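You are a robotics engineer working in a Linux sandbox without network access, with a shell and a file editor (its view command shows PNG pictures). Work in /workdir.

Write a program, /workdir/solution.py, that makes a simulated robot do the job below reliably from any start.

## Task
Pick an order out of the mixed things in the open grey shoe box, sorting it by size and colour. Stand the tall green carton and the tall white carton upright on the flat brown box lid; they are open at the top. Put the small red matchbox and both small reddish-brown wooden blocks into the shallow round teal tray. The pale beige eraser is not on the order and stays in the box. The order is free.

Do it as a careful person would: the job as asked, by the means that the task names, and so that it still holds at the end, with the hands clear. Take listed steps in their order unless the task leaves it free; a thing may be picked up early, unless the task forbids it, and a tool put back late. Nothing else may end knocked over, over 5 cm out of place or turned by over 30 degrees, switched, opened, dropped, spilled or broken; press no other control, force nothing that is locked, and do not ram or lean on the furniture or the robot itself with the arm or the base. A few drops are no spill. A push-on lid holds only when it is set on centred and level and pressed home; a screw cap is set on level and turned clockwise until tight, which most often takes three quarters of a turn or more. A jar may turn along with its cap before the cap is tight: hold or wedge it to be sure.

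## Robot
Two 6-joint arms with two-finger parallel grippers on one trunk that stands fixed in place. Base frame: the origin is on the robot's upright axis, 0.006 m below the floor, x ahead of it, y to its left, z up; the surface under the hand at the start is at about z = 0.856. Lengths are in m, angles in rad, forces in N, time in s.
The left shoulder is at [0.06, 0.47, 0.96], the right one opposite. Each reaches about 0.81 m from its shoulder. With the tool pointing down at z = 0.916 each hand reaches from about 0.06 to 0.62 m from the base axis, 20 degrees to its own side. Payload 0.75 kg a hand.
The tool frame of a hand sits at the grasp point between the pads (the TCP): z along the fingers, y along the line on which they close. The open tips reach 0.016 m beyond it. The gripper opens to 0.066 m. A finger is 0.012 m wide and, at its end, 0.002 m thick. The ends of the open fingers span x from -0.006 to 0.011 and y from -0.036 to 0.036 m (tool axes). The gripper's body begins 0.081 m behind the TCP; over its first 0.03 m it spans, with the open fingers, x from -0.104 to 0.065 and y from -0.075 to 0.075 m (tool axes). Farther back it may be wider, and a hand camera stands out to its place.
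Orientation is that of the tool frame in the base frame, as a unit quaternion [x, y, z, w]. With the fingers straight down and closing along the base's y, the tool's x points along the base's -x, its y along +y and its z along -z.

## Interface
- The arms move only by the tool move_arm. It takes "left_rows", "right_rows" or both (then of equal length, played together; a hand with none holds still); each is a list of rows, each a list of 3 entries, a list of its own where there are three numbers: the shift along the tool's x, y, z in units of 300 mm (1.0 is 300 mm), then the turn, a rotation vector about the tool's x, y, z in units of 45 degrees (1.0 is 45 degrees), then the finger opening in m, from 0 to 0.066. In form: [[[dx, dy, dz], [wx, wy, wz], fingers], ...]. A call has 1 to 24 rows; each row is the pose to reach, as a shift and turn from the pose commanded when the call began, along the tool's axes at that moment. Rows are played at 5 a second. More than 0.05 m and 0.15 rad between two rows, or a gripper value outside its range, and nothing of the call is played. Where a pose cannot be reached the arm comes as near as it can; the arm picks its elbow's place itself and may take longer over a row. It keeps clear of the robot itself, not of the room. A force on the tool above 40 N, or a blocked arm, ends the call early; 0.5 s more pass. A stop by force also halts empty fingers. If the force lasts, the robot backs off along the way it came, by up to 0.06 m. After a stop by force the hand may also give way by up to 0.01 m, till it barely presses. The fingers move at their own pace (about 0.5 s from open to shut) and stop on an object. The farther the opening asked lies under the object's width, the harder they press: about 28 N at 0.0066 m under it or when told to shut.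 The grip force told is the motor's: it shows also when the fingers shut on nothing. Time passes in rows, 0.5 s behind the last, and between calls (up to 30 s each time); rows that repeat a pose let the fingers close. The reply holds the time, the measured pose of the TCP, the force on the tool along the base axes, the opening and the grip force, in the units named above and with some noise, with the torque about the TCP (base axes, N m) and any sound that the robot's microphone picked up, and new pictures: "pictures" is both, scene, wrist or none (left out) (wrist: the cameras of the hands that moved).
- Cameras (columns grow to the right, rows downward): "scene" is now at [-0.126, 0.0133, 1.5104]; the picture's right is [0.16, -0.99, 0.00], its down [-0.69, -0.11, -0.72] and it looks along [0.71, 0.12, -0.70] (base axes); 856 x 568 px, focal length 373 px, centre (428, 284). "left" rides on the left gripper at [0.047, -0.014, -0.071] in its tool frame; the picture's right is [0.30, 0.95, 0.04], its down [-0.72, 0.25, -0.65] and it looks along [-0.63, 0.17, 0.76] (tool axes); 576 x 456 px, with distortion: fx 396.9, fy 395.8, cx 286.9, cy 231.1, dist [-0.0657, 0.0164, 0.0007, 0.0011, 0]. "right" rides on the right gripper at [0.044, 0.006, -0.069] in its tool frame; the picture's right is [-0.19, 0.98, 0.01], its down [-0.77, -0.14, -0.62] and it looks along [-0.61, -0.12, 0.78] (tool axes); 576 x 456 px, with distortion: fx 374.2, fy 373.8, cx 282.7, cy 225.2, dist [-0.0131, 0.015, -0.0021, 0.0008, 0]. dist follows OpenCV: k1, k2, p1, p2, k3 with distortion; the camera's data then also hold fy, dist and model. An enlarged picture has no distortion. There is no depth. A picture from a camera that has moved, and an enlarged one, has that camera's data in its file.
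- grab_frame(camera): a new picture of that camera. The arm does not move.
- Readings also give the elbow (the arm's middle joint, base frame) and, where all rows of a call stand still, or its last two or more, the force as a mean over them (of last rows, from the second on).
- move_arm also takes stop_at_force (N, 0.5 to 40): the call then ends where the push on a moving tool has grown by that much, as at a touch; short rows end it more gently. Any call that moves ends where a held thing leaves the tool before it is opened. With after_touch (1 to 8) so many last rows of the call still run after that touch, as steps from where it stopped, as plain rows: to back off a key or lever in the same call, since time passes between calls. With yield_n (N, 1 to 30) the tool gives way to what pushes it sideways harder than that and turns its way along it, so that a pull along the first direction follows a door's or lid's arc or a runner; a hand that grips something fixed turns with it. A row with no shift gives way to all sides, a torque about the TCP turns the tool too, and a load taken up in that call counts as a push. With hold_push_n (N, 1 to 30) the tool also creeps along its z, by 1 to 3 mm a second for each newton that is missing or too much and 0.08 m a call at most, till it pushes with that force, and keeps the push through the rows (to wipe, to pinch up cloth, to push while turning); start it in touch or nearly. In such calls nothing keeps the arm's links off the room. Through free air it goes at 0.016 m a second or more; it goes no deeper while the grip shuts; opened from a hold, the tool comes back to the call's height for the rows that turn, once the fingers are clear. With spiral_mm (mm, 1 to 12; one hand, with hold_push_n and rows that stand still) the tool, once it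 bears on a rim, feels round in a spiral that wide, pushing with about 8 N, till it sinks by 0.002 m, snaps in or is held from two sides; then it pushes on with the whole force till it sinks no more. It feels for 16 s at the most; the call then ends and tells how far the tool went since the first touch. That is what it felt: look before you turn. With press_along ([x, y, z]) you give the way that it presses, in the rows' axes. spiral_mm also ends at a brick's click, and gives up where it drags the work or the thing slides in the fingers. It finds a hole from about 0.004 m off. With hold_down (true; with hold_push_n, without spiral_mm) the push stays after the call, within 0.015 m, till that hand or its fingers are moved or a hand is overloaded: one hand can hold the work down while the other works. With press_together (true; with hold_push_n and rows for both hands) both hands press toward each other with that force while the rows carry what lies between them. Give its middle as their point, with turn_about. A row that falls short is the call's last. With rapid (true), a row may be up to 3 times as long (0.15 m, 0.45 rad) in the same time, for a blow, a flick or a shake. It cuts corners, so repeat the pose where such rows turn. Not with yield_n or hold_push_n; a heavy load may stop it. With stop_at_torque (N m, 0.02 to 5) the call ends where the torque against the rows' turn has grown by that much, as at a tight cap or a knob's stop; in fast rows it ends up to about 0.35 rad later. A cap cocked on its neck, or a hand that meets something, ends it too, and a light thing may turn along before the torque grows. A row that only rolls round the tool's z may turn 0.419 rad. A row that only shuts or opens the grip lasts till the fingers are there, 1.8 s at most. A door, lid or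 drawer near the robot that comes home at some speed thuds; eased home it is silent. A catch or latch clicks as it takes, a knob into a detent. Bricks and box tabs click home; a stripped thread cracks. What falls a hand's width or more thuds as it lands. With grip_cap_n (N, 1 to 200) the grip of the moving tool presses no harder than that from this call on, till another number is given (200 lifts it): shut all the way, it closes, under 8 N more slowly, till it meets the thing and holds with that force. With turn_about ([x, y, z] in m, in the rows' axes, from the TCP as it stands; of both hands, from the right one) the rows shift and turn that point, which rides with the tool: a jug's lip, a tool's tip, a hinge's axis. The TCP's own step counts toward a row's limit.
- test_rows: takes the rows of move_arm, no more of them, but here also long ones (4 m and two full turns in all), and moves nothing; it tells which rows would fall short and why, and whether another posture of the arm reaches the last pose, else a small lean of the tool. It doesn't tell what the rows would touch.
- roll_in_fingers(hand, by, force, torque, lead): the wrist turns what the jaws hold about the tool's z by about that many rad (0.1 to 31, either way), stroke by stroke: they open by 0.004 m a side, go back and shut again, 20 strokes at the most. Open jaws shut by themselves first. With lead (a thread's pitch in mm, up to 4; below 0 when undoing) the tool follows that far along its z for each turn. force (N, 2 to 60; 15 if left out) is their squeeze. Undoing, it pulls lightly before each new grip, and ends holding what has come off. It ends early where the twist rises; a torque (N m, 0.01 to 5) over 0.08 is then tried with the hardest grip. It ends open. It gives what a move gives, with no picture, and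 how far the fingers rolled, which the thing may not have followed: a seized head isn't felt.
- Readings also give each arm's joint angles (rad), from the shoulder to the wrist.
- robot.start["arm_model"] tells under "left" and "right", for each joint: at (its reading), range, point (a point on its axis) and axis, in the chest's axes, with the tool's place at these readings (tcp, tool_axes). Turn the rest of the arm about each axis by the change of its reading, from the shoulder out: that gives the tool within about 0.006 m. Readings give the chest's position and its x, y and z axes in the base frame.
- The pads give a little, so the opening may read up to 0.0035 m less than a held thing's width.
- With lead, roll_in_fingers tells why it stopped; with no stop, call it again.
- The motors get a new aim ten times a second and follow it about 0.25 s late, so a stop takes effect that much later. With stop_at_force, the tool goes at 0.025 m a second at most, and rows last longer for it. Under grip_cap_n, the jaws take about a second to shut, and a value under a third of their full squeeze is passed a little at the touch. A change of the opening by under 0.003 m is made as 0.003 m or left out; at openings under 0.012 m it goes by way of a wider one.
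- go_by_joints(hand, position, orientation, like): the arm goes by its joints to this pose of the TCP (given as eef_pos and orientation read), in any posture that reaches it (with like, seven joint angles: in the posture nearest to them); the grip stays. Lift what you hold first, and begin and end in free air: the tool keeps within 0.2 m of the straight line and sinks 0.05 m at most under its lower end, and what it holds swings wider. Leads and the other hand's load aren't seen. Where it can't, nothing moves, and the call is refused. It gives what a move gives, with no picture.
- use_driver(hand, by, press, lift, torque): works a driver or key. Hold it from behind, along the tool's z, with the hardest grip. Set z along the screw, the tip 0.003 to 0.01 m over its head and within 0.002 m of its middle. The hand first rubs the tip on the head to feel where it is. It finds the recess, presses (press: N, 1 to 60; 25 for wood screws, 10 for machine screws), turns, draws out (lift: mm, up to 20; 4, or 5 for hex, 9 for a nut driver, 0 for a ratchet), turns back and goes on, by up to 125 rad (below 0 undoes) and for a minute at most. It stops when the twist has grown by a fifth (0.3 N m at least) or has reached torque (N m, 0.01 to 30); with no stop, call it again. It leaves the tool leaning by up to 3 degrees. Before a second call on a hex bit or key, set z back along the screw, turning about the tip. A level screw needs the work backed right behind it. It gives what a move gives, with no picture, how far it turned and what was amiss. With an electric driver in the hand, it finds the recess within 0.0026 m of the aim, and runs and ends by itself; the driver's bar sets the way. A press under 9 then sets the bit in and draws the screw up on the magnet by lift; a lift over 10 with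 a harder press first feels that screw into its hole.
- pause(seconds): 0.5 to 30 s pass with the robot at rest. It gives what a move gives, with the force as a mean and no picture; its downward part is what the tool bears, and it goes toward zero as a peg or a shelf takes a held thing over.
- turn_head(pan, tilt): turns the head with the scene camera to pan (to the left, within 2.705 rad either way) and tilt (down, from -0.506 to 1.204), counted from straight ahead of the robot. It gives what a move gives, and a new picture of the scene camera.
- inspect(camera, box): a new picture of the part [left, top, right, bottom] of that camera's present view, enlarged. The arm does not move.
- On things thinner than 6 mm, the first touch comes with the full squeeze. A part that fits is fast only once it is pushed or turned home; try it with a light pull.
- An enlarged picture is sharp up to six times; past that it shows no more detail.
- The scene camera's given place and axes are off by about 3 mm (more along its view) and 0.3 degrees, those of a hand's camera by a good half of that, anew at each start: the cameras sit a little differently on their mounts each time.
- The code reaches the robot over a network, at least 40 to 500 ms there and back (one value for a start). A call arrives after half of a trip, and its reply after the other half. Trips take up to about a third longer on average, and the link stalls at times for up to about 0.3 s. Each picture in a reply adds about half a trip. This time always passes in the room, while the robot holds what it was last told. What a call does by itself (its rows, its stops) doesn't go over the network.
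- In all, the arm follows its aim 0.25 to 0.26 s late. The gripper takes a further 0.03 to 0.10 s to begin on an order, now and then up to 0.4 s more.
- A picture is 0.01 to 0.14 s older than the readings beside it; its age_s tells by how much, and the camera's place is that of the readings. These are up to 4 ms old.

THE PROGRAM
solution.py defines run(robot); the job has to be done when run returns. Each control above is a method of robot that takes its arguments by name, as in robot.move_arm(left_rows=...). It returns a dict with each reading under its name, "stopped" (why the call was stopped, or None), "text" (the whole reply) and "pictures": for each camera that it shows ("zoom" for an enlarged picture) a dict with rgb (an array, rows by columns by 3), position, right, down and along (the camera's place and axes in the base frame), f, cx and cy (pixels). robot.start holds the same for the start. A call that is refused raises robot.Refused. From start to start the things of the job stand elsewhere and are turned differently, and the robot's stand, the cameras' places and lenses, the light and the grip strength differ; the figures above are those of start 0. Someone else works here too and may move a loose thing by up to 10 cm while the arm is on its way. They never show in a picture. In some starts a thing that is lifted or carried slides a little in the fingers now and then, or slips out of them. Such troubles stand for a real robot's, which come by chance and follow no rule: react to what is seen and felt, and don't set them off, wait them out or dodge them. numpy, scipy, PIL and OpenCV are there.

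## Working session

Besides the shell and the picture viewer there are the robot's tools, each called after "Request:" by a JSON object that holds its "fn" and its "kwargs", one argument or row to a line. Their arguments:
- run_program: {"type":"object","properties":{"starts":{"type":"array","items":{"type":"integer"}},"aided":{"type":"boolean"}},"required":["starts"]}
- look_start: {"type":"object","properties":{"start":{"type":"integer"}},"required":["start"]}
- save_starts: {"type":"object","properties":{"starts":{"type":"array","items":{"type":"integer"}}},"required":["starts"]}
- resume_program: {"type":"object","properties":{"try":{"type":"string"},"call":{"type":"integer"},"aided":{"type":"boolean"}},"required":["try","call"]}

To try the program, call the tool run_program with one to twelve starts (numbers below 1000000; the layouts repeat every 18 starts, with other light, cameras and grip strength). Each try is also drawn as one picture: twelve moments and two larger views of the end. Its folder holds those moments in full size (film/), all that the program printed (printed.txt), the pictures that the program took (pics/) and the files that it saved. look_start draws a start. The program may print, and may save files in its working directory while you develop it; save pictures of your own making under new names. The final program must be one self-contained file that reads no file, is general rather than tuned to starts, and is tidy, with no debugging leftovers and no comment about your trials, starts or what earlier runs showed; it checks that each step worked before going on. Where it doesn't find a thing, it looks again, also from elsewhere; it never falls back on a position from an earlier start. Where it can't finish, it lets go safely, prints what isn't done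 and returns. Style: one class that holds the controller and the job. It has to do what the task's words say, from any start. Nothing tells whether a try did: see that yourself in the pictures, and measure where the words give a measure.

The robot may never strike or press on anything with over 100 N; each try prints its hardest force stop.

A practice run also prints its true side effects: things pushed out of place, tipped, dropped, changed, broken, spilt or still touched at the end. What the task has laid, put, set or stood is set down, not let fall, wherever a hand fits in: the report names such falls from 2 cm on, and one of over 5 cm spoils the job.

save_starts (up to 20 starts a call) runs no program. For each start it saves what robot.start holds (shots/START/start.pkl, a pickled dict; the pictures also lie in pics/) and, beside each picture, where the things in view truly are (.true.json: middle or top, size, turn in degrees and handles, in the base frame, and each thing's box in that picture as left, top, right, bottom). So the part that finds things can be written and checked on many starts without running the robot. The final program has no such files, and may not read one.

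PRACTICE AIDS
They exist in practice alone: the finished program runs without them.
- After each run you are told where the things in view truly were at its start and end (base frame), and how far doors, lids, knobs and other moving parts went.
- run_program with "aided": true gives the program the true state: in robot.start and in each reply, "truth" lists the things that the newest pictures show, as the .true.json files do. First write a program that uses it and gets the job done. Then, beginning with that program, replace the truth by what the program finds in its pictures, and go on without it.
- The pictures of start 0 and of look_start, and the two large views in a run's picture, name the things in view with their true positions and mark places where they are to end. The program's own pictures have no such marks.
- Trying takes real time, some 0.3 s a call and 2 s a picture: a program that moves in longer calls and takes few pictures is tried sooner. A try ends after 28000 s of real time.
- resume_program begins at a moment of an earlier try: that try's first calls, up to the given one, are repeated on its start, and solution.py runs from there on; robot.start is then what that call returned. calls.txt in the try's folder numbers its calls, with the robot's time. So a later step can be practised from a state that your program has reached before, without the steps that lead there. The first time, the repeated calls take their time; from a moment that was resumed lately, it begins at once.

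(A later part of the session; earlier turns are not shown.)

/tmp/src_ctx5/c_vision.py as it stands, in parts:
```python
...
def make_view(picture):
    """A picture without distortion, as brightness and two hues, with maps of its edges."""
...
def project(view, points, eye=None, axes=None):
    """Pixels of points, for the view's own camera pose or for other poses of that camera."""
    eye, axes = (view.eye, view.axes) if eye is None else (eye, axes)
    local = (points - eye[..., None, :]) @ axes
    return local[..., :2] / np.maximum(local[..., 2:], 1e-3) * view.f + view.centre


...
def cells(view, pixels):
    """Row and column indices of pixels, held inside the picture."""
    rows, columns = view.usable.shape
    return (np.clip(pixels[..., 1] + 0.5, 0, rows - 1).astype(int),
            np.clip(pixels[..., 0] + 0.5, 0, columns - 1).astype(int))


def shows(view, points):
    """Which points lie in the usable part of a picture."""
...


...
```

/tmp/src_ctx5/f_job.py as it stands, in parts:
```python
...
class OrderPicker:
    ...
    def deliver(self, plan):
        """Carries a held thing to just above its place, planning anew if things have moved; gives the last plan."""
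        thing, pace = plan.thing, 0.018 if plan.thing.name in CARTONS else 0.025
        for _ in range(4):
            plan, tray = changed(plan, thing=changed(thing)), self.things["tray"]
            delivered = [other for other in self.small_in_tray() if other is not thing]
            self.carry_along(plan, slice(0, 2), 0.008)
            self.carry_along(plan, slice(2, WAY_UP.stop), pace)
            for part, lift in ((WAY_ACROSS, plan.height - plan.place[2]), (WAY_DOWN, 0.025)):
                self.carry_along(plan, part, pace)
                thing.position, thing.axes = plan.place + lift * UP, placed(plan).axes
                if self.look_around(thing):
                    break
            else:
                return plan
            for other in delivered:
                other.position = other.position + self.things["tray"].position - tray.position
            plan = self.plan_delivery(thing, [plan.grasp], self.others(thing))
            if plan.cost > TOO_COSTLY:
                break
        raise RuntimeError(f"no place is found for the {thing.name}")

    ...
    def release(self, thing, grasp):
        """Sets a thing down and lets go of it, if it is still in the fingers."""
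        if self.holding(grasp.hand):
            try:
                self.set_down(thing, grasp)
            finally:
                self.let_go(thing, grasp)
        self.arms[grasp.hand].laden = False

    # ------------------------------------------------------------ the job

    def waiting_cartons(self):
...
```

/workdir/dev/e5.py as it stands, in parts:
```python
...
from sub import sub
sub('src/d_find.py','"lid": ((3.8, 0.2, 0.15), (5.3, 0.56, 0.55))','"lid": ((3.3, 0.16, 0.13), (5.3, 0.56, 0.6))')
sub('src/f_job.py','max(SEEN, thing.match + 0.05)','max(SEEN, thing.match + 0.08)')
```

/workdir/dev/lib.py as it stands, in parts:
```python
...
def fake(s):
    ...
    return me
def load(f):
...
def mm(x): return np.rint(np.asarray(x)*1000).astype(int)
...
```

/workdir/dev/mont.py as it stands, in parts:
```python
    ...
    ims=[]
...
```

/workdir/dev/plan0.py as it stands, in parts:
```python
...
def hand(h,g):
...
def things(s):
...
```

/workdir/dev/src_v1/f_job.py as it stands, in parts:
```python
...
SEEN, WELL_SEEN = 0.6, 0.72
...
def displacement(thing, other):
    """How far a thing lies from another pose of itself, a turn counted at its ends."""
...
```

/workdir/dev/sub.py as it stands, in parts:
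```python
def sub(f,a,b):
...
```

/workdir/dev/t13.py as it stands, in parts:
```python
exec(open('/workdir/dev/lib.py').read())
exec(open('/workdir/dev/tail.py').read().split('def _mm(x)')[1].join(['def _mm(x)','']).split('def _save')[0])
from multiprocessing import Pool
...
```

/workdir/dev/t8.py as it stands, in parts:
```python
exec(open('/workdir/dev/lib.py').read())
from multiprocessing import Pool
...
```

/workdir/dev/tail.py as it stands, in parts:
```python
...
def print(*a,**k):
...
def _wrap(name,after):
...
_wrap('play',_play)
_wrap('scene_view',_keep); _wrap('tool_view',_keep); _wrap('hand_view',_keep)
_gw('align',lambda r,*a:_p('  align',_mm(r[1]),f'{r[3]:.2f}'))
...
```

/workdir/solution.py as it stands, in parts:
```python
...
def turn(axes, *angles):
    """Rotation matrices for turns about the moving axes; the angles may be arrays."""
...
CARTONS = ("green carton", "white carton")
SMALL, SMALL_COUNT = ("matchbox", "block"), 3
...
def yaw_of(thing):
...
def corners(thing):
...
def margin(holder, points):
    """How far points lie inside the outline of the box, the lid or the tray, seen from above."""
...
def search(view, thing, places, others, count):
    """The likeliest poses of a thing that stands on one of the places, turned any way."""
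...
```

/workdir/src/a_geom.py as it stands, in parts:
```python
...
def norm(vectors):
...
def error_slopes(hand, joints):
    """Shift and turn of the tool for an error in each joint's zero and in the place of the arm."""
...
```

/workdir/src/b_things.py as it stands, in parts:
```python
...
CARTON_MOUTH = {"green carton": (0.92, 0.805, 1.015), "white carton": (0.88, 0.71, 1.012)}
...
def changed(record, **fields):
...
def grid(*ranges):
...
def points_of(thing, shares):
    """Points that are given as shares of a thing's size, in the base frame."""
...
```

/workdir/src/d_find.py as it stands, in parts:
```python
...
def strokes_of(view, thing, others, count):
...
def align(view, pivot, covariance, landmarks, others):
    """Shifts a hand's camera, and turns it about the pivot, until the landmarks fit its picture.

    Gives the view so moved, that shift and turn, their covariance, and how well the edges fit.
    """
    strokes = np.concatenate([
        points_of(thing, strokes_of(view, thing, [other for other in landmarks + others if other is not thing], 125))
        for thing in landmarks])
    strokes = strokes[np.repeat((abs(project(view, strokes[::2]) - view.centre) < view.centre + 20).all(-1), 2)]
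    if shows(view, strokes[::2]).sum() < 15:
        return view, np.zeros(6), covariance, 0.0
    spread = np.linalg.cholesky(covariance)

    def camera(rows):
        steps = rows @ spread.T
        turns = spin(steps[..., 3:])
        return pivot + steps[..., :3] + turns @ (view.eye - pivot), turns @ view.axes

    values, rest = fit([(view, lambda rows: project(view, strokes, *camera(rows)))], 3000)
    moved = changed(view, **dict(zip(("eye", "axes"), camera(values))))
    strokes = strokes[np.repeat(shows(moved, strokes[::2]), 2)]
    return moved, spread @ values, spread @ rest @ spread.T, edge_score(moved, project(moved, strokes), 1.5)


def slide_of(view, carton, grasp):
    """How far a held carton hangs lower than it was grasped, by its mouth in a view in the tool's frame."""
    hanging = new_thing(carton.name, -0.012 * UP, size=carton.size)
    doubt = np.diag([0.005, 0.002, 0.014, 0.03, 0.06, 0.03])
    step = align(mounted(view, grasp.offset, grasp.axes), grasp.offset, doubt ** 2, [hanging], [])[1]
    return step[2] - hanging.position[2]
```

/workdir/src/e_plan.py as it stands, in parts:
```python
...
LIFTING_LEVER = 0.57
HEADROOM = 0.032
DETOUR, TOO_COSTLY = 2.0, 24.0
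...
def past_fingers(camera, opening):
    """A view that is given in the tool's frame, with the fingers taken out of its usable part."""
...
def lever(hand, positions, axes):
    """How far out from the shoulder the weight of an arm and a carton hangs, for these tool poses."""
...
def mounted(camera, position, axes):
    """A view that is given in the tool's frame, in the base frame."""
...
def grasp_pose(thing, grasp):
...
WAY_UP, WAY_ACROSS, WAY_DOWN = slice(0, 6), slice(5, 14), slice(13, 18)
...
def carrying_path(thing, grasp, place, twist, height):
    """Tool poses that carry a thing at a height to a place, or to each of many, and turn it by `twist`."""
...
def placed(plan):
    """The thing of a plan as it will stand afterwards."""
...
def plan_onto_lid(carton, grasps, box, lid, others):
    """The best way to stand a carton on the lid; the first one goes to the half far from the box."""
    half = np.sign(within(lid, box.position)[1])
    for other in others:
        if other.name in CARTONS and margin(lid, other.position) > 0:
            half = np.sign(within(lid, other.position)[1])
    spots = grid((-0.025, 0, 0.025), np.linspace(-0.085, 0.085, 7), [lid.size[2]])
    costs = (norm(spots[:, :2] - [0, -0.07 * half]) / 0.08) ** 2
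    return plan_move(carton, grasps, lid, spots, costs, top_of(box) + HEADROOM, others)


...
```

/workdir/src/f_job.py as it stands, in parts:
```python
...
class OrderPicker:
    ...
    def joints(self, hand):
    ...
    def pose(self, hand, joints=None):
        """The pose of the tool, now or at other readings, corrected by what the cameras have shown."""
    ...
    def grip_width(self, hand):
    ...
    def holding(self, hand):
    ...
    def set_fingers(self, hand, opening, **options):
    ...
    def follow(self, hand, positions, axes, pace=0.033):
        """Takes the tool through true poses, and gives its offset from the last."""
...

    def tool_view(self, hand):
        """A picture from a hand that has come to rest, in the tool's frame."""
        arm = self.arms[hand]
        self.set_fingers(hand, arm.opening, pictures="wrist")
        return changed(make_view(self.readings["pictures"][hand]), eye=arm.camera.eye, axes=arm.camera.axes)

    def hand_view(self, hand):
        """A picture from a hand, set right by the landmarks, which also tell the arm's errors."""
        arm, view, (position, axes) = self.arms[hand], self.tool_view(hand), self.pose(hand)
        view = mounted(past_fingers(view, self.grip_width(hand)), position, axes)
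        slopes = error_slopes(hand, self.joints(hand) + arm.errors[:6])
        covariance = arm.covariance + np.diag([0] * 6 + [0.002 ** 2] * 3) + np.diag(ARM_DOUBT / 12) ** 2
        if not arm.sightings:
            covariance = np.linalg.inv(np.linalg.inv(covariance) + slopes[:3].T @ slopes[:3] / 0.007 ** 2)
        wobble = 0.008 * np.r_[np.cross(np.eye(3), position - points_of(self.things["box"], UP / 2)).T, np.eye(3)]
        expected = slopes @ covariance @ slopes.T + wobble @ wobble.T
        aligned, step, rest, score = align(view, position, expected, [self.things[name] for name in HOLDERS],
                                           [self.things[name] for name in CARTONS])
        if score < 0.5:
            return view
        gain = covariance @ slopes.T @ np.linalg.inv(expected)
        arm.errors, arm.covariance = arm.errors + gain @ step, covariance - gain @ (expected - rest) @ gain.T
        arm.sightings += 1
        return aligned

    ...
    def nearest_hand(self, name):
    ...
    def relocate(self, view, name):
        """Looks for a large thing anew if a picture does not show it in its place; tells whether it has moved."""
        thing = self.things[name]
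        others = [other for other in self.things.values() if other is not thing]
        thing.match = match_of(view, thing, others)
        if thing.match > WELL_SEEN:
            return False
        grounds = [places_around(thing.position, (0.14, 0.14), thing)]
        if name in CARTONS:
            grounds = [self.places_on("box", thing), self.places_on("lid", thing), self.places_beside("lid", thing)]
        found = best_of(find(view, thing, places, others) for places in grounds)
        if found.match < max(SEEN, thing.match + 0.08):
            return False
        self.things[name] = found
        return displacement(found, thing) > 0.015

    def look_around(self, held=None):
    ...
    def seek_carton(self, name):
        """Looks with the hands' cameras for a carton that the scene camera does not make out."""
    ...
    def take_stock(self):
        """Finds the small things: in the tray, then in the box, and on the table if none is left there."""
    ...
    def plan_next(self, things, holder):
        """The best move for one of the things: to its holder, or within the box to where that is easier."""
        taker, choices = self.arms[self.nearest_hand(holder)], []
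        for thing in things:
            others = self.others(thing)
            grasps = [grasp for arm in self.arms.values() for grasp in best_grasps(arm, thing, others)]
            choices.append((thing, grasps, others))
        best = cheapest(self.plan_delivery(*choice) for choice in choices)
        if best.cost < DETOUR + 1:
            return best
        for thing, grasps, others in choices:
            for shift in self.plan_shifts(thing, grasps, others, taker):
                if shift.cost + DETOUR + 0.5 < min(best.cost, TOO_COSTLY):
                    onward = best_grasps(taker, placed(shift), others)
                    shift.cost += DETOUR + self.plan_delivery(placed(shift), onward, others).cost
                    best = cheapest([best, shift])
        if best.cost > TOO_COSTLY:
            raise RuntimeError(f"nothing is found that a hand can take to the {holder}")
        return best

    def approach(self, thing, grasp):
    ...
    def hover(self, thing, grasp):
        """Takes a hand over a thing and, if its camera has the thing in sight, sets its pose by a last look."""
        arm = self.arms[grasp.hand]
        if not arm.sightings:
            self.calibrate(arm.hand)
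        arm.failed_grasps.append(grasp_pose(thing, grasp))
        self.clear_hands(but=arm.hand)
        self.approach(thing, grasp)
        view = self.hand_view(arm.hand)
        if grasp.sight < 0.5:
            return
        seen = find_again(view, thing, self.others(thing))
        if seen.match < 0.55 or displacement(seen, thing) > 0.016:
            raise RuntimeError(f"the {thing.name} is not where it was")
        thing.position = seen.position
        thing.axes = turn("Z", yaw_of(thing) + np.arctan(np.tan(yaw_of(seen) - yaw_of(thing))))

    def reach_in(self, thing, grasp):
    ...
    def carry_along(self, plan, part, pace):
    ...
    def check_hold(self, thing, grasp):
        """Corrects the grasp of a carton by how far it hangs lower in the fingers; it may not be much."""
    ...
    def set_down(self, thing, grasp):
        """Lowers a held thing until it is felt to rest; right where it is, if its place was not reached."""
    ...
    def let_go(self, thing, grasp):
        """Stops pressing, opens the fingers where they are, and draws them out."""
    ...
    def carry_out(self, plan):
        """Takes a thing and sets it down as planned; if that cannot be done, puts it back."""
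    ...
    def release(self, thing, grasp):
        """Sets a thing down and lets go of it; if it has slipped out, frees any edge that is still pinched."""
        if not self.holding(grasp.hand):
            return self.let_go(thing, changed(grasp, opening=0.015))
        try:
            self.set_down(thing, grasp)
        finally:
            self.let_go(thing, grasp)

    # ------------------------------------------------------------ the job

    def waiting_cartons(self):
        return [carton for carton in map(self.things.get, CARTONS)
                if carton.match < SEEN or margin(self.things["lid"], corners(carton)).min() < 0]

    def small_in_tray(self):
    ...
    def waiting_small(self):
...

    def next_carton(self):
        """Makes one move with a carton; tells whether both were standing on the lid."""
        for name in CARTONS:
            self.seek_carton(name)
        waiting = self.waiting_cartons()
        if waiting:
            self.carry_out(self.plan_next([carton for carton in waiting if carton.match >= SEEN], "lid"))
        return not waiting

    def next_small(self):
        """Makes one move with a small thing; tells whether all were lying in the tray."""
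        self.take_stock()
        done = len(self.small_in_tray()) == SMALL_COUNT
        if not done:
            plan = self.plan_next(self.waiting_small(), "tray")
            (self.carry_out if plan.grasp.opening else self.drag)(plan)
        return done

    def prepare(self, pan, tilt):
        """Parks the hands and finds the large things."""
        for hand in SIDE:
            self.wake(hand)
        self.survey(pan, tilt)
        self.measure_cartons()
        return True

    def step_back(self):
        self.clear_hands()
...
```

```bash
cd /workdir && cat > dev/t25.py <<'E'
import sys; sys.path.insert(0,'dev')
from lib import *
def slide2(view, carton, grasp):
    view, (_, width, height) = mounted(view, grasp.offset, grasp.axes), carton.size * CARTON_MOUTH[carton.name]
    slide, aside, pitch, skew = grid(np.arange(-0.008, 0.055, 0.001), np.linspace(-0.003, 0.003, 13), np.linspace(-0.06, 0.06, 5),(-.015,0,.015)).T[..., None]
    along, scores = np.linspace(-0.035, 0.035, 30), []
    P=[]
    for side in (-1, 1):
        rim = np.stack(np.broadcast_arrays(along, aside + skew*along + side * width / 2, height - slide + pitch * along), -1)
        light = [view.colour[..., 0][cells(view, project(view, rim - [0, side * inward, 0]))] for inward in (0, 0.0015)]
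        shown = shows(view, rim)
        scores.append((np.clip(light[0] - light[1], -0.2, CL) * shown).sum(-1) / np.maximum(shown.sum(-1), 10)); P.append(rim)
    S=np.min(scores,0)+.5*np.max(scores,0); b=S.argmax(); far=abs(slide[:,0]-slide[b,0])>.01
    return slide[b,0],S[b],slide[far][S[far].argmax(),0],S[far].max(),aside[b,0],pitch[b,0],project(view,np.r_[P[0][b],P[1][b]])
CL=float(sys.argv[2]); ims=[]
for h in sorted(glob.glob(f'runs/{sys.argv[1]}*/h*.pkl')):
    carton,grasp=pickle.load(open(h,'rb')); n=h[-7:-4]
    v,d=load(h[:-8]+f'd{n}_{grasp.hand}.pkl'); v.usable[4:-4,4:-4]=1
    t=time.time(); s=slide2(v,carton,grasp)
    print(h[9:-4],grasp.hand[0],carton.name[:5],'slide',mm(s[0]),f'{s[1]:.2f} rival',mm(s[2]),f'{s[3]:.2f}',mm(s[4:6]),f'{time.time()-t:.2f}s')
E
python dev/t25.py 025 1.0
```

```text
start1012/h030 l green slide 3 0.82 rival 48 0.59 [  0 -30] 0.10s
start1012/h032 l green slide -7 0.78 rival 4 0.69 [ 0 60] 0.08s
start1012/h066 r white slide -1 1.18 rival 9 0.42 [-2  0] 0.07s
start1012/h068 r white slide -1 1.16 rival 9 0.45 [-2  0] 0.08s
start1012/h099 l white slide 5 0.92 rival 16 0.73 [-1 30] 0.07s
start1012/h101 l white slide 20 1.07 rival 0 0.73 [  0 -30] 0.08s
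start2006/h030 l green slide 28 0.70 rival 2 0.67 [0 0] 0.07s
start2006/h056 l green slide 4 0.82 rival -8 0.64 [-1  0] 0.07s
start2006/h080 l green slide -3 0.66 rival 16 0.58 [-2  0] 0.08s
start2006/h082 l green slide 9 0.65 rival -6 0.53 [-2  0] 0.07s
start2006/h111 l white slide -4 1.21 rival 7 0.58 [1 0] 0.07s
start2006/h113 l white slide 1 1.21 rival 12 0.58 [2 0] 0.08s
start2015/h031 l green slide 5 0.93 rival -7 0.75 [-1 30] 0.07s
start2015/h033 l green slide 5 0.93 rival -7 0.69 [-1 30] 0.07s
start2015/h067 r white slide 0 0.81 rival 10 0.54 [-2  0] 0.08s
start2015/h069 r white slide 1 0.69 rival 16 0.46 [ -1 -30] 0.08s
start2030/h031 l green slide 4 0.86 rival 45 0.60 [-2  0] 0.07s
start2030/h033 l green slide 4 0.87 rival 40 0.64 [-2  0] 0.07s
start2030/h067 r white slide 7 1.10 rival 42 0.67 [0 0] 0.08s
start2030/h069 r white slide 7 1.09 rival 18 0.66 [0 0] 0.08s
start2030/h100 l white slide 9 1.25 rival -1 0.58 [-2  0] 0.07s
start2030/h102 l white slide 4 0.97 rival 21 0.65 [ -2 -60] 0.07s
start2033/h040 r green slide -8 0.52 rival 3 0.38 [1 0] 0.08s
start2033/h042 r green slide -8 0.53 rival 3 0.39 [1 0] 0.07s
start2033/h072 l green slide 0 0.49 rival 10 0.38 [ -3 -30] 0.08s
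start2033/h074 l green slide -6 0.55 rival 5 0.46 [-3  0] 0.08s
start2033/h104 r white slide -3 1.06 rival 39 0.66 [  0 -30] 0.08s
start2033/h106 r white slide -3 0.92 rival 38 0.69 [  0 -30] 0.07s
start82/h030 l green slide -8 0.52 rival 3 0.29 [  3 -30] 0.08s
start82/h032 l green slide -8 0.58 rival 4 0.35 [ 3 30] 0.08s
start82/h066 r white slide 18 0.95 rival 0 0.86 [ -3 -30] 0.07s
start82/h068 r white slide 17 0.93 rival 0 0.84 [ -3 -30] 0.08s
start82/h099 l white slide 35 1.12 rival 21 0.55 [  2 -30] 0.07s
start82/h125 l white slide 1 1.22 rival 13 0.38 [  2 -30] 0.08s
start82/h127 l white slide 1 1.16 rival 12 0.38 [  2 -30] 0.07s
```

```bash
cd /workdir
cat > /tmp/e3.py <<'E'
import sys,re; sys.path.insert(0,'/workdir/dev')
from sub import sub
s=open('/workdir/src/d_find.py').read()
s=s[:s.index('def slide_of')]
open('/workdir/src/d_find.py','w').write(s)
sub('src/d_find.py','''        points_of(thing, strokes_of(view, thing, [other for other in landmarks + others if other is not thing], 125))
        for thing in landmarks])
''','''        points_of(thing, strokes_of(view, thing, [other for other in landmarks + others if other is not thing],
                                    int(500 * thing.size[:2].mean()))) for thing in landmarks])
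''')
F='src/f_job.py'
s=open('/workdir/'+F).read()
a,b=s.index('    def tool_view'),s.index('        slopes = error_slopes(hand, self.joints(hand) + arm.errors[:6])')
s=s[:a]+'''    def hand_view(self, hand):
        """A picture from a hand, set right by the landmarks, which also tell the arm's errors."""
        arm = self.arms[hand]
        self.set_fingers(hand, arm.opening, pictures="wrist")
        view = changed(make_view(self.readings["pictures"][hand]), eye=arm.camera.eye, axes=arm.camera.axes)
        position, axes = self.pose(hand)
        view = mounted(past_fingers(view, self.grip_width(hand)), position, axes)
'''+s[b:]
open('/workdir/'+F,'w').write(s)
t=open('/workdir/dev/tail.py').read()
t=re.sub(r"_gw\('slide_of'.*\n","",t).replace(" _wrap('tool_view',_keep);","")
open('/workdir/dev/tail.py','w').write(t)
E
python /tmp/e3.py; cat dev/t8.py; sed -n '/def carry_along/,/def set_down/p' src/f_job.py
```

```text
exec(open('/workdir/dev/lib.py').read())
from multiprocessing import Pool
def one(s):
    me=fake(s); me.small=[]; out=f'{s:2d}'; t0=time.time()
    for k in range(6):
        w=me.waiting_cartons()
        if not w: break
        try: p=me.plan_next(w,"lid")
        except RuntimeError: out+=' NONE'; break
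        g=p.grasp; P,A=carrying_path(p.thing,g,p.place,p.twist,p.height); q=inverse(g.hand,P,A); L=lever(g.hand,P,A)
        e=np.rint(Rotation.from_matrix(g.axes@DOWN).as_euler("ZXY",degrees=True)).astype(int)
        out+=f' | {g.hand[0]} {p.thing.name[0]}>{p.holder.name[0]} c{p.cost:.1f} t{e[2]},{e[1]} tw{np.degrees(p.twist):.0f} el{q[:,2].min():.2f} L{mm(L[0])},{mm((L[:-1]*(np.diff(q[:,1])<-.003)).max())},{mm(L.max())}'
        me.things[p.thing.name]=placed(p)
    return out+f' {time.time()-t0:.0f}s'
with Pool(2) as P:
    for r in P.imap(one,[int(a) for a in sys.argv[1:]] or range(18)): print(r)
    def carry_along(self, plan, part, pace):
        hand = plan.grasp.hand
        positions, axes = carrying_path(plan.thing, plan.grasp, plan.place, plan.twist, plan.height)
        lag = self.follow(hand, positions[part], axes[part], pace)
        if not self.holding(hand):
            raise RuntimeError(f"the {plan.thing.name} has slipped out of the fingers")
        if norm(lag[:2]) > 0.012 or lag[2] < -0.017:
            arm = self.arms[hand]
            if arm.laden and lever(hand, *self.pose(hand)) > arm.strength - 0.03:
                arm.strength -= 0.015
            raise RuntimeError(f"the {hand} arm lags behind with the {plan.thing.name}")

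    def check_hold(self, thing, grasp):
        """Corrects the grasp of a carton by how far it hangs lower in the fingers; it may not be much."""
        if thing.name in CARTONS:
            slide = slide_of(self.tool_view(grasp.hand), thing, grasp)
            if self.grip_width(grasp.hand) < grasp.width - 0.002:
                slide = max(slide, thing.size[2] - grasp.offset[2] - 0.01)
            if slide > 0.012:
                grasp.offset = grasp.offset + slide * UP
                raise RuntimeError(f"the {thing.name} has slid down in the fingers")

    def retrace(self, thing, grasp):
        """Takes a held thing back the way it came, to just above where it stood."""
        positions, axes = self.pose(grasp.hand, np.array(self.arms[grasp.hand].trail[::-1]))
        positions[:, 2] = np.maximum(positions[:, 2], grasp_pose(thing, grasp)[0][2] + 0.012)
        self.follow(grasp.hand, positions, axes, 0.015)

    def deliver(self, plan):
        """Carries a held thing to just above its place, planning anew if things have moved; gives the last plan."""
        thing, pace = plan.thing, 0.018 if plan.thing.name in CARTONS else 0.025
        for _ in range(4):
            plan, tray = changed(plan, thing=changed(thing)), self.things["tray"]
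            delivered = [other for other in self.small_in_tray() if other is not thing]
            for part, speed in ((slice(0, 2), 0.008), (slice(2, WAY_UP.stop), pace)):
                self.carry_along(plan, part, speed)
                self.check_hold(plan.thing, plan.grasp)
            for part, lift in ((WAY_ACROSS, plan.height - plan.place[2]), (WAY_DOWN, 0.025)):
                self.carry_along(plan, part, pace)
                thing.position, thing.axes = plan.place + lift * UP, placed(plan).axes
                if self.look_around(thing):
                    break
            else:
                return plan
            for other in delivered:
                other.position = other.position + self.things["tray"].position - tray.position
            plan = self.plan_delivery(thing, [plan.grasp], self.others(thing))
            if plan.cost > TOO_COSTLY:
                break
        raise RuntimeError(f"no place is found for the {thing.name}")

    def set_down(self, thing, grasp):
```

```bash
cd /workdir && cat > /tmp/e4.py <<'E'
import sys,re; sys.path.insert(0,'/workdir/dev')
from sub import sub
F='src/f_job.py'
s=open('/workdir/'+F).read()
a,b=s.index('    def carry_along'),s.index('    def retrace')
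s=s[:a]+'''    def carry_along(self, plan, part, pace):
        """Carries a thing along a part of its path, then checks the hold and that the arm has kept up."""
        thing, grasp, hand, arm = plan.thing, plan.grasp, plan.grasp.hand, self.arms[plan.grasp.hand]
        positions, axes = carrying_path(thing, grasp, plan.place, plan.twist, plan.height)
        lag = self.follow(hand, positions[part], axes[part], pace)
        if not self.holding(hand):
            raise RuntimeError(f"the {thing.name} has slipped out of the fingers")
        if arm.laden and self.grip_width(hand) < grasp.width - 0.0015:
            # The carton now hangs by its narrow mouth; unless it is over its place, it is grasped anew.
            grasp.width, grasp.offset = self.grip_width(hand), np.r_[grasp.offset[:2], thing.size[2] - 0.005]
            if part.stop <= WAY_UP.stop:
                raise RuntimeError(f"the {thing.name} has slid down in the fingers")
        elif norm(lag[:2]) > 0.012 or lag[2] < -0.017:
            if arm.laden and lever(hand, *self.pose(hand)) > arm.strength - 0.03:
                arm.strength -= 0.015
            raise RuntimeError(f"the {hand} arm lags behind with the {thing.name}")

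'''+s[b:]
open('/workdir/'+F,'w').write(s)
sub(F,'''            for part, speed in ((slice(0, 2), 0.008), (slice(2, WAY_UP.stop), pace)):
                self.carry_along(plan, part, speed)
                self.check_hold(plan.thing, plan.grasp)
''','''            self.carry_along(plan, slice(0, 2), 0.008)
            self.carry_along(plan, slice(2, WAY_UP.stop), pace)
''')
E
python /tmp/e4.py; export OMP_NUM_THREADS=1; python dev/t8.py; sed -i 's/plan_move(carton, grasps, lid, spots, costs, top_of(box) + HEADROOM, others)/plan_move(carton, grasps, lid, spots, costs, top_of(box) + CARTON_HEADROOM, others)/; s/^HEADROOM = 0.032/# A carton is carried so high that it clears the wall even if it slides in the fingers unnoticed.\nHEADROOM, CARTON_HEADROOM = 0.032, 0.05/' src/e_plan.py; echo; python dev/t8.py
```

```text
 0 | l g>l c3.3 t12,3 tw15 el1.13 L494,494,494 | l w>l c0.5 t48,0 tw0 el1.18 L524,524,524 11s
 1 | l g>l c0.7 t36,0 tw15 el1.21 L461,461,461 | l w>l c0.5 t42,0 tw0 el1.16 L527,527,527 4s
 2 | l g>l c1.2 t42,0 tw0 el1.15 L543,543,543 | r w>b c3.7 t36,0 tw0 el1.29 L468,468,508 | l w>l c0.7 t60,0 tw0 el1.17 L550,550,550 7s
 3 | l g>l c0.7 t42,0 tw0 el1.15 L545,545,545 | r w>b c4.0 t30,0 tw15 el1.18 L467,467,519 | l w>l c1.1 t54,0 tw0 el1.14 L556,556,556 11s
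 4 | l g>l c4.6 t42,3 tw0 el1.08 L529,529,529 | r w>b c3.7 t42,0 tw0 el1.27 L509,509,544 | l w>l c0.6 t60,0 tw0 el1.17 L536,536,536 16s
 5 | l g>l c1.0 t12,0 tw0 el1.14 L481,481,481 | l w>l c0.6 t48,0 tw0 el1.15 L546,546,546 4s
 6 | l g>l c2.6 t42,3 tw0 el1.13 L526,526,526 | r w>b c3.8 t30,0 tw0 el1.21 L504,504,524 | l w>l c0.6 t48,0 tw0 el1.15 L536,536,536 9s
 7 | l g>l c0.7 t36,0 tw0 el1.14 L512,512,512 | r w>b c3.0 t42,0 tw0 el1.23 L467,467,517 | l w>l c0.4 t36,0 tw0 el1.16 L521,521,521 10s
 8 | l g>l c0.6 t36,0 tw30 el1.20 L467,467,467 | l w>l c0.3 t42,0 tw15 el1.24 L515,515,515 2s
 9 | l g>l c0.5 t30,0 tw0 el1.19 L451,451,451 | l w>l c0.6 t48,0 tw0 el1.14 L532,532,532 4s
10 | l g>l c2.0 t30,3 tw0 el1.14 L522,522,522 | r w>b c3.4 t54,0 tw15 el1.21 L524,524,557 | l w>l c0.5 t42,0 tw0 el1.16 L522,522,522 10s
11 | l g>l c0.9 t66,0 tw0 el1.17 L551,551,551 | r w>b c4.5 t36,0 tw-30 el1.21 L466,466,509 | l w>l c1.2 t60,0 tw15 el1.18 L558,558,558 7s
12 | l g>l c0.4 t36,0 tw0 el1.16 L505,505,505 | r w>b c2.7 t24,0 tw0 el1.20 L469,469,518 | l w>l c0.4 t42,0 tw0 el1.17 L519,519,519 7s
13 | l g>l c0.7 t30,0 tw15 el1.14 L516,516,516 | l w>l c2.3 t54,3 tw15 el1.17 L563,563,563 3s
14 | l g>l c0.5 t42,0 tw0 el1.16 L542,542,542 | r w>b c3.9 t24,0 tw0 el1.19 L469,469,512 | l w>l c1.2 t54,0 tw0 el1.17 L556,556,556 9s
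15 | l g>l c0.3 t12,0 tw15 el1.15 L442,442,442 | l w>l c0.2 t24,0 tw0 el1.16 L489,489,489 3s
16 | l g>l c0.6 t36,0 tw0 el1.15 L533,533,533 | r w>b c3.9 t36,0 tw-15 el1.14 L513,513,541 | l w>l c0.3 t36,0 tw0 el1.16 L539,539,539 7s
17 | l g>l c1.5 t60,0 tw0 el1.18 L561,561,561 | r w>l c1.9 t60,0 tw30 el1.18 L408,408,576 3s

 0 | l g>l c3.4 t12,3 tw15 el1.12 L494,494,494 | l w>l c0.5 t48,0 tw0 el1.17 L524,524,524 11s
 1 | l g>l c0.7 t36,0 tw15 el1.19 L461,461,461 | l w>l c0.6 t48,0 tw0 el1.16 L526,526,526 4s
 2 | l g>l c1.3 t42,0 tw0 el1.14 L543,543,543 | r w>b c3.7 t36,0 tw0 el1.29 L468,468,508 | l w>l c0.8 t54,0 tw0 el1.16 L552,552,552 7s
 3 | l g>l c0.7 t42,0 tw0 el1.14 L545,545,545 | r w>b c3.9 t30,0 tw15 el1.18 L467,467,519 | l w>l c1.0 t54,0 tw0 el1.15 L556,556,556 9s
 4 | l g>l c4.2 t42,3 tw0 el1.10 L529,529,529 | r w>b c3.7 t42,0 tw0 el1.27 L509,509,544 | l w>l c0.6 t60,0 tw0 el1.17 L536,536,536 16s
 5 | l g>l c1.0 t42,0 tw0 el1.19 L468,468,468 | l w>l c0.6 t48,0 tw0 el1.16 L546,546,546 4s
 6 | l g>l c2.5 t36,3 tw0 el1.11 L527,527,527 | r w>b c3.7 t30,0 tw0 el1.21 L504,504,524 | l w>l c0.5 t42,0 tw15 el1.13 L538,538,538 8s
 7 | l g>l c0.7 t30,0 tw0 el1.11 L515,515,515 | r w>b c3.0 t42,0 tw0 el1.23 L467,467,517 | l w>l c0.4 t36,0 tw0 el1.15 L521,521,521 8s
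 8 | l g>l c0.6 t36,0 tw30 el1.18 L467,467,467 | l w>l c0.3 t42,0 tw15 el1.20 L515,515,515 2s
 9 | l g>l c0.5 t30,0 tw0 el1.17 L451,451,451 | l w>l c0.5 t48,0 tw0 el1.15 L532,532,532 3s
10 | l g>l c2.2 t30,3 tw0 el1.13 L522,522,522 | r w>b c3.5 t54,0 tw15 el1.21 L524,524,557 | l w>l c0.5 t36,0 tw0 el1.14 L524,524,524 9s
11 | l g>l c0.9 t66,0 tw0 el1.16 L551,551,551 | r w>b c4.5 t24,0 tw-15 el1.16 L475,475,517 | l w>l c1.7 t60,0 tw0 el1.11 L559,559,559 7s
12 | l g>l c0.5 t36,0 tw0 el1.15 L505,505,505 | r w>b c2.7 t24,0 tw0 el1.20 L469,469,518 | l w>l c0.4 t36,0 tw0 el1.14 L520,520,520 7s
13 | l g>l c0.9 t30,0 tw15 el1.12 L516,516,516 | l w>l c2.3 t54,0 tw15 el1.16 L568,568,568 3s
14 | l g>l c0.6 t42,0 tw0 el1.15 L542,542,542 | r w>b c3.9 t24,0 tw0 el1.19 L469,469,512 | l w>l c1.2 t48,0 tw0 el1.14 L558,558,558 9s
15 | l g>l c0.3 t12,0 tw15 el1.14 L442,442,442 | l w>l c0.2 t24,0 tw0 el1.15 L489,489,489 3s
16 | l g>l c0.7 t36,0 tw0 el1.14 L533,533,533 | r w>b c4.1 t36,0 tw0 el1.21 L513,513,552 | l w>l c0.8 t54,0 tw0 el1.14 L539,539,539 7s
17 | l g>l c1.5 t60,0 tw0 el1.17 L561,561,561 | r w>l c1.9 t60,0 tw30 el1.17 L408,408,576 3s
```

```bash
cd /workdir && python - <<'E'
import glob,re
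import numpy as np
M=[];SH=[]
for r in sorted(glob.glob('/workdir/runs/01[5-8]_*')+glob.glob('/workdir/runs/02[3-9]_*')):
    if r[-13:] in ('023_start2006','023_start2014','023_start2030','024_start2030','018_start1016'): continue
    L=open(r+'/log.txt').read().split('\n')
    for a,l in zip(L,L[1:]):
        if 'around False' in l and 'anchor' in a: M.append([float(x) for x in l.split('False')[1].split()])
        m=re.search(r'again \w+ carton.*m([\d.]+) shift \[(.*)\]',l)
        if m: SH.append((round(float(np.linalg.norm([int(x) for x in m[2].split()]))),float(m[1])))
M=np.array(M); print(len(M),np.sort(M,0)[:4].T); print(len(SH),sorted(SH)[-22:])
E
cat > /tmp/e5.py <<'E'
import sys,re; sys.path.insert(0,'/workdir/dev')
from sub import sub
F='src/f_job.py'
s=open('/workdir/'+F).read()
a,b=s.index('    def carry_along'),s.index('    def deliver')
s=s[:a]+'''    def allow_for_slide(self, thing, grasp):
        """Corrects the grasp if a carton has come to hang by its narrow mouth; tells whether it has."""
        width = self.grip_width(grasp.hand)
        if thing.name in SMALL or width > grasp.width - 0.0015:
            return False
        grasp.width, grasp.offset = width, np.r_[grasp.offset[:2], thing.size[2] - 0.005]
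        return True

    def carry_along(self, plan, part, pace):
        """Carries a thing along a part of its path, then checks the hold and that the arm has kept up."""
        thing, grasp, arm = plan.thing, plan.grasp, self.arms[plan.grasp.hand]
        positions, axes = carrying_path(thing, grasp, plan.place, plan.twist, plan.height)
        lag = self.follow(arm.hand, positions[part], axes[part], pace)
        if not self.holding(arm.hand):
            raise RuntimeError(f"the {thing.name} has slipped out of the fingers")
        if self.allow_for_slide(thing, grasp):
            if part.stop <= WAY_UP.stop:
                raise RuntimeError(f"the {thing.name} has slid down in the fingers")
        elif norm(lag[:2]) > 0.012 or lag[2] < -0.017:
            if arm.laden and lever(arm.hand, *self.pose(arm.hand)) > arm.strength - 0.03:
                arm.strength -= 0.015
            raise RuntimeError(f"the {arm.hand} arm lags behind with the {thing.name}")

    def retrace(self, thing, grasp):
        """Takes a held thing back the way it came, to just above where it stood."""
        self.allow_for_slide(thing, grasp)
        positions, axes = self.pose(grasp.hand, np.array(self.arms[grasp.hand].trail[::-1]))
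        positions[:, 2] = np.maximum(positions[:, 2], grasp_pose(thing, grasp)[0][2] + 0.012)
        self.follow(grasp.hand, positions, axes, 0.015)

'''+s[b:]
open('/workdir/'+F,'w').write(s)
sub(F,'''        if not self.holding(grasp.hand):
            return self.let_go(thing, changed(grasp, opening=0.015))
        try:
            self.set_down(thing, grasp)
        finally:
            self.let_go(thing, grasp)
''','''        if self.holding(grasp.hand):
            try:
                self.set_down(thing, grasp)
            finally:
                self.let_go(thing, grasp)
        else:
            self.arms[grasp.hand].laden = False
            self.set_fingers(grasp.hand, 0.015)
''')
sub(F,'''        self.things[name] = found
        return displacement(found, thing) > 0.015
''','''        thing.match, moved = found.match, displacement(found, thing)
        if name in CARTONS and moved < 0.022:
            return False  # From afar a carton is not placed any better than that.
        self.things[name] = found
        return moved > 0.015
''')
sub(F,'''        if seen.match < 0.55 or displacement(seen, thing) > 0.016:
            raise RuntimeError(f"the {thing.name} is not where it was")
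        thing.position = seen.position
        thing.axes = turn("Z", yaw_of(thing) + np.arctan(np.tan(yaw_of(seen) - yaw_of(thing))))
''','''        if seen.match < 0.55:
            raise RuntimeError(f"the {thing.name} is not where it was")
        moved, thing.position = displacement(seen, thing), seen.position
        thing.axes = turn("Z", yaw_of(thing) + np.arctan(np.tan(yaw_of(seen) - yaw_of(thing))))
        if moved > 0.016:
            raise RuntimeError(f"the {thing.name} has moved")
''')
sub(F,'''        if best.cost > TOO_COSTLY:
            raise RuntimeError(f"nothing is found that a hand can take to the {holder}")
        return best
''','''        return best
''')
sub(F,'''        taker, choices = self.arms[self.nearest_hand(holder)], []
''','''        if min(self.things["box"].match, self.things[holder].match) < 0.4:
            raise RuntimeError(f"the box or the {holder} is no longer seen")
        taker, choices = self.arms[self.nearest_hand(holder)], []
''')
sub(F,'''    def waiting_cartons(self):
        return [carton for carton in map(self.things.get, CARTONS)
                if carton.match < SEEN or margin(self.things["lid"], corners(carton)).min() < 0]
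''','''    def on_lid(self, carton):
        return carton.match >= SEEN and margin(self.things["lid"], corners(carton)).min() >= 0

    def waiting_cartons(self):
        return [carton for carton in map(self.things.get, CARTONS) if not self.on_lid(carton)]
''')
s=open('/workdir/'+F).read()
a,b=s.index('    def next_carton'),s.index('    def prepare')
s=s[:a]+'''    def next_carton(self):
        """Makes one move with a carton; tells whether both were standing on the lid."""
        for name in CARTONS:
            self.seek_carton(name)
        if not self.waiting_cartons():
            return True
        plan = self.plan_next([carton for carton in self.waiting_cartons() if carton.match >= SEEN], "lid")
        if plan.cost > TOO_COSTLY:
            # The carton that is on the lid may have to make room.
            plan = self.plan_next(filter(self.on_lid, map(self.things.get, CARTONS)), "lid")
            if plan.cost > TOO_COSTLY or norm(plan.place - plan.thing.position) < 0.05:
                raise RuntimeError("no carton is found that a hand can take to the lid")
        self.carry_out(plan)
        return False

    def next_small(self):
        """Makes one move with a small thing; tells whether all were lying in the tray."""
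        self.take_stock()
        if len(self.small_in_tray()) == SMALL_COUNT:
            return True
        plan = self.plan_next(self.waiting_small(), "tray")
        if plan.cost > TOO_COSTLY:
            raise RuntimeError("nothing is found that a hand can take to the tray")
        (self.carry_out if plan.grasp.opening else self.drag)(plan)
        return False

'''+s[b:]
open('/workdir/'+F,'w').write(s)
sub('src/e_plan.py','''    costs = (norm(spots[:, :2] - [0, -0.07 * half]) / 0.08) ** 2
''','''    costs = (norm(spots[:, :2] - [0, -0.07 * half]) / 0.08) ** 2 + DETOUR * (spots[:, 1] * half > -0.01)
''')
sub('dev/t8.py','''        except RuntimeError: out+=' NONE'; break
''','''        except RuntimeError: out+=' NONE'; break
        if p.cost>TOO_COSTLY: out+=' NONE'; break
''')
E
python /tmp/e5.py && bash dev/build.sh && python -c "import ast;ast.parse(open('solution.py').read())" && cat > dev/t26.py <<'E'
exec(open('/workdir/dev/lib.py').read())
v,d=load('runs/023_start2033/d084_scene.pkl')
me=fake(17); me.things=d.things; me.small=[]
def co(p): print(p.grasp.hand,p.thing.name,p.holder.name,mm(p.thing.position),mm(p.place),round(p.cost,1)); me.things[p.thing.name]=placed(p)
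me.carry_out=co
for k in range(5):
    if me.next_carton(): print('done'); break
E
OMP_NUM_THREADS=1 python dev/t26.py
```

```text
297 [[0.72 0.72 0.72 0.73]
 [0.74 0.74 0.74 0.74]
 [0.7  0.72 0.72 0.72]
 [0.66 0.67 0.68 0.68]
 [0.64 0.64 0.64 0.65]]
139 [(5, 0.78), (5, 0.79), (5, 0.79), (5, 0.79), (5, 0.79), (6, 0.62), (6, 0.73), (6, 0.75), (6, 0.79), (7, 0.72), (7, 0.73), (7, 0.77), (8, 0.73), (8, 0.76), (9, 0.74), (10, 0.74), (11, 0.66), (13, 0.7), (16, 0.78), (16, 0.78), (16, 0.79), (26, 0.65)]
1710 solution.pyTraceback (most recent call last):
  File "/workdir/dev/t26.py", line 7, in <module>
    if me.next_carton(): print('done'); break
       ~~~~~~~~~~~~~~^^
  File "/workdir/src/f_job.py", line 577, in next_carton
    self.seek_carton(name)
    ~~~~~~~~~~~~~~~~^^^^^^
  File "/workdir/src/f_job.py", line 299, in seek_carton
    self.relocate(self.look_down(self.nearest_hand("lid"), points, 0.31, []), name)
                  ~~~~~~~~~~~~~~^^^^^^^^^^^^^^^^^^^^^^^^^^^^^^^^^^^^^^^^^^^^
  File "/workdir/src/f_job.py", line 208, in look_down
    self.clear_hands(but=hand)
    ~~~~~~~~~~~~~~~~^^^^^^^^^^
  File "/workdir/src/f_job.py", line 158, in clear_hands
    self.park(hand)
    ~~~~~~~~~^^^^^^
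  File "/workdir/src/f_job.py", line 152, in park
    self.travel(hand, position, turn("YZ", -0.5, -1.5 * SIDE[hand]) @ DOWN)
    ~~~~~~~~~~~^^^^^^^^^^^^^^^^^^^^^^^^^^^^^^^^^^^^^^^^^^^^^^^^^^^^^^^^^^^^
  File "/workdir/src/f_job.py", line 146, in travel
    self.follow(hand, *route(hand, self.pose(hand), (position, axes), self.arms[hand].opening, things))
    ~~~~~~~~~~~^^^^^^^^^^^^^^^^^^^^^^^^^^^^^^^^^^^^^^^^^^^^^^^^^^^^^^^^^^^^^^^^^^^^^^^^^^^^^^^^^^^^^^^^
  File "/workdir/src/f_job.py", line 140, in follow
    self.drive(hand, np.atleast_2d(inverse(hand, positions - errors[6:], axes)) - errors[:6], pace)
    ~~~~~~~~~~^^^^^^^^^^^^^^^^^^^^^^^^^^^^^^^^^^^^^^^^^^^^^^^^^^^^^^^^^^^^^^^^^^^^^^^^^^^^^^^^^^^^^
  File "/workdir/src/f_job.py", line 128, in drive
    stop = self.play(hand, *forward(hand, np.array(commands)))
  File "/workdir/src/f_job.py", line 92, in play
    reply = self.call("move_arm", **{f"{hand}_rows": rows}, **options)
  File "/workdir/src/f_job.py", line 57, in call
    reply = getattr(self.robot, control)(**arguments)
            ~~~~~~~^^^^^^^^^^^^^^^^^^^^^
AttributeError: 'types.SimpleNamespace' object has no attribute 'move_arm'
```

```bash
cd /workdir && cat dev/t26.py && wc -l src/*.py
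```

```text
exec(open('/workdir/dev/lib.py').read())
v,d=load('runs/023_start2033/d084_scene.pkl')
me=fake(17); me.things=d.things; me.small=[]
def co(p): print(p.grasp.hand,p.thing.name,p.holder.name,mm(p.thing.position),mm(p.place),round(p.cost,1)); me.things[p.thing.name]=placed(p)
me.carry_out=co
for k in range(5):
    if me.next_carton(): print('done'); break
   89 src/a_geom.py
  173 src/b_things.py
  162 src/c_vision.py
  203 src/d_find.py
  374 src/e_plan.py
  644 src/f_job.py
 1645 total
```

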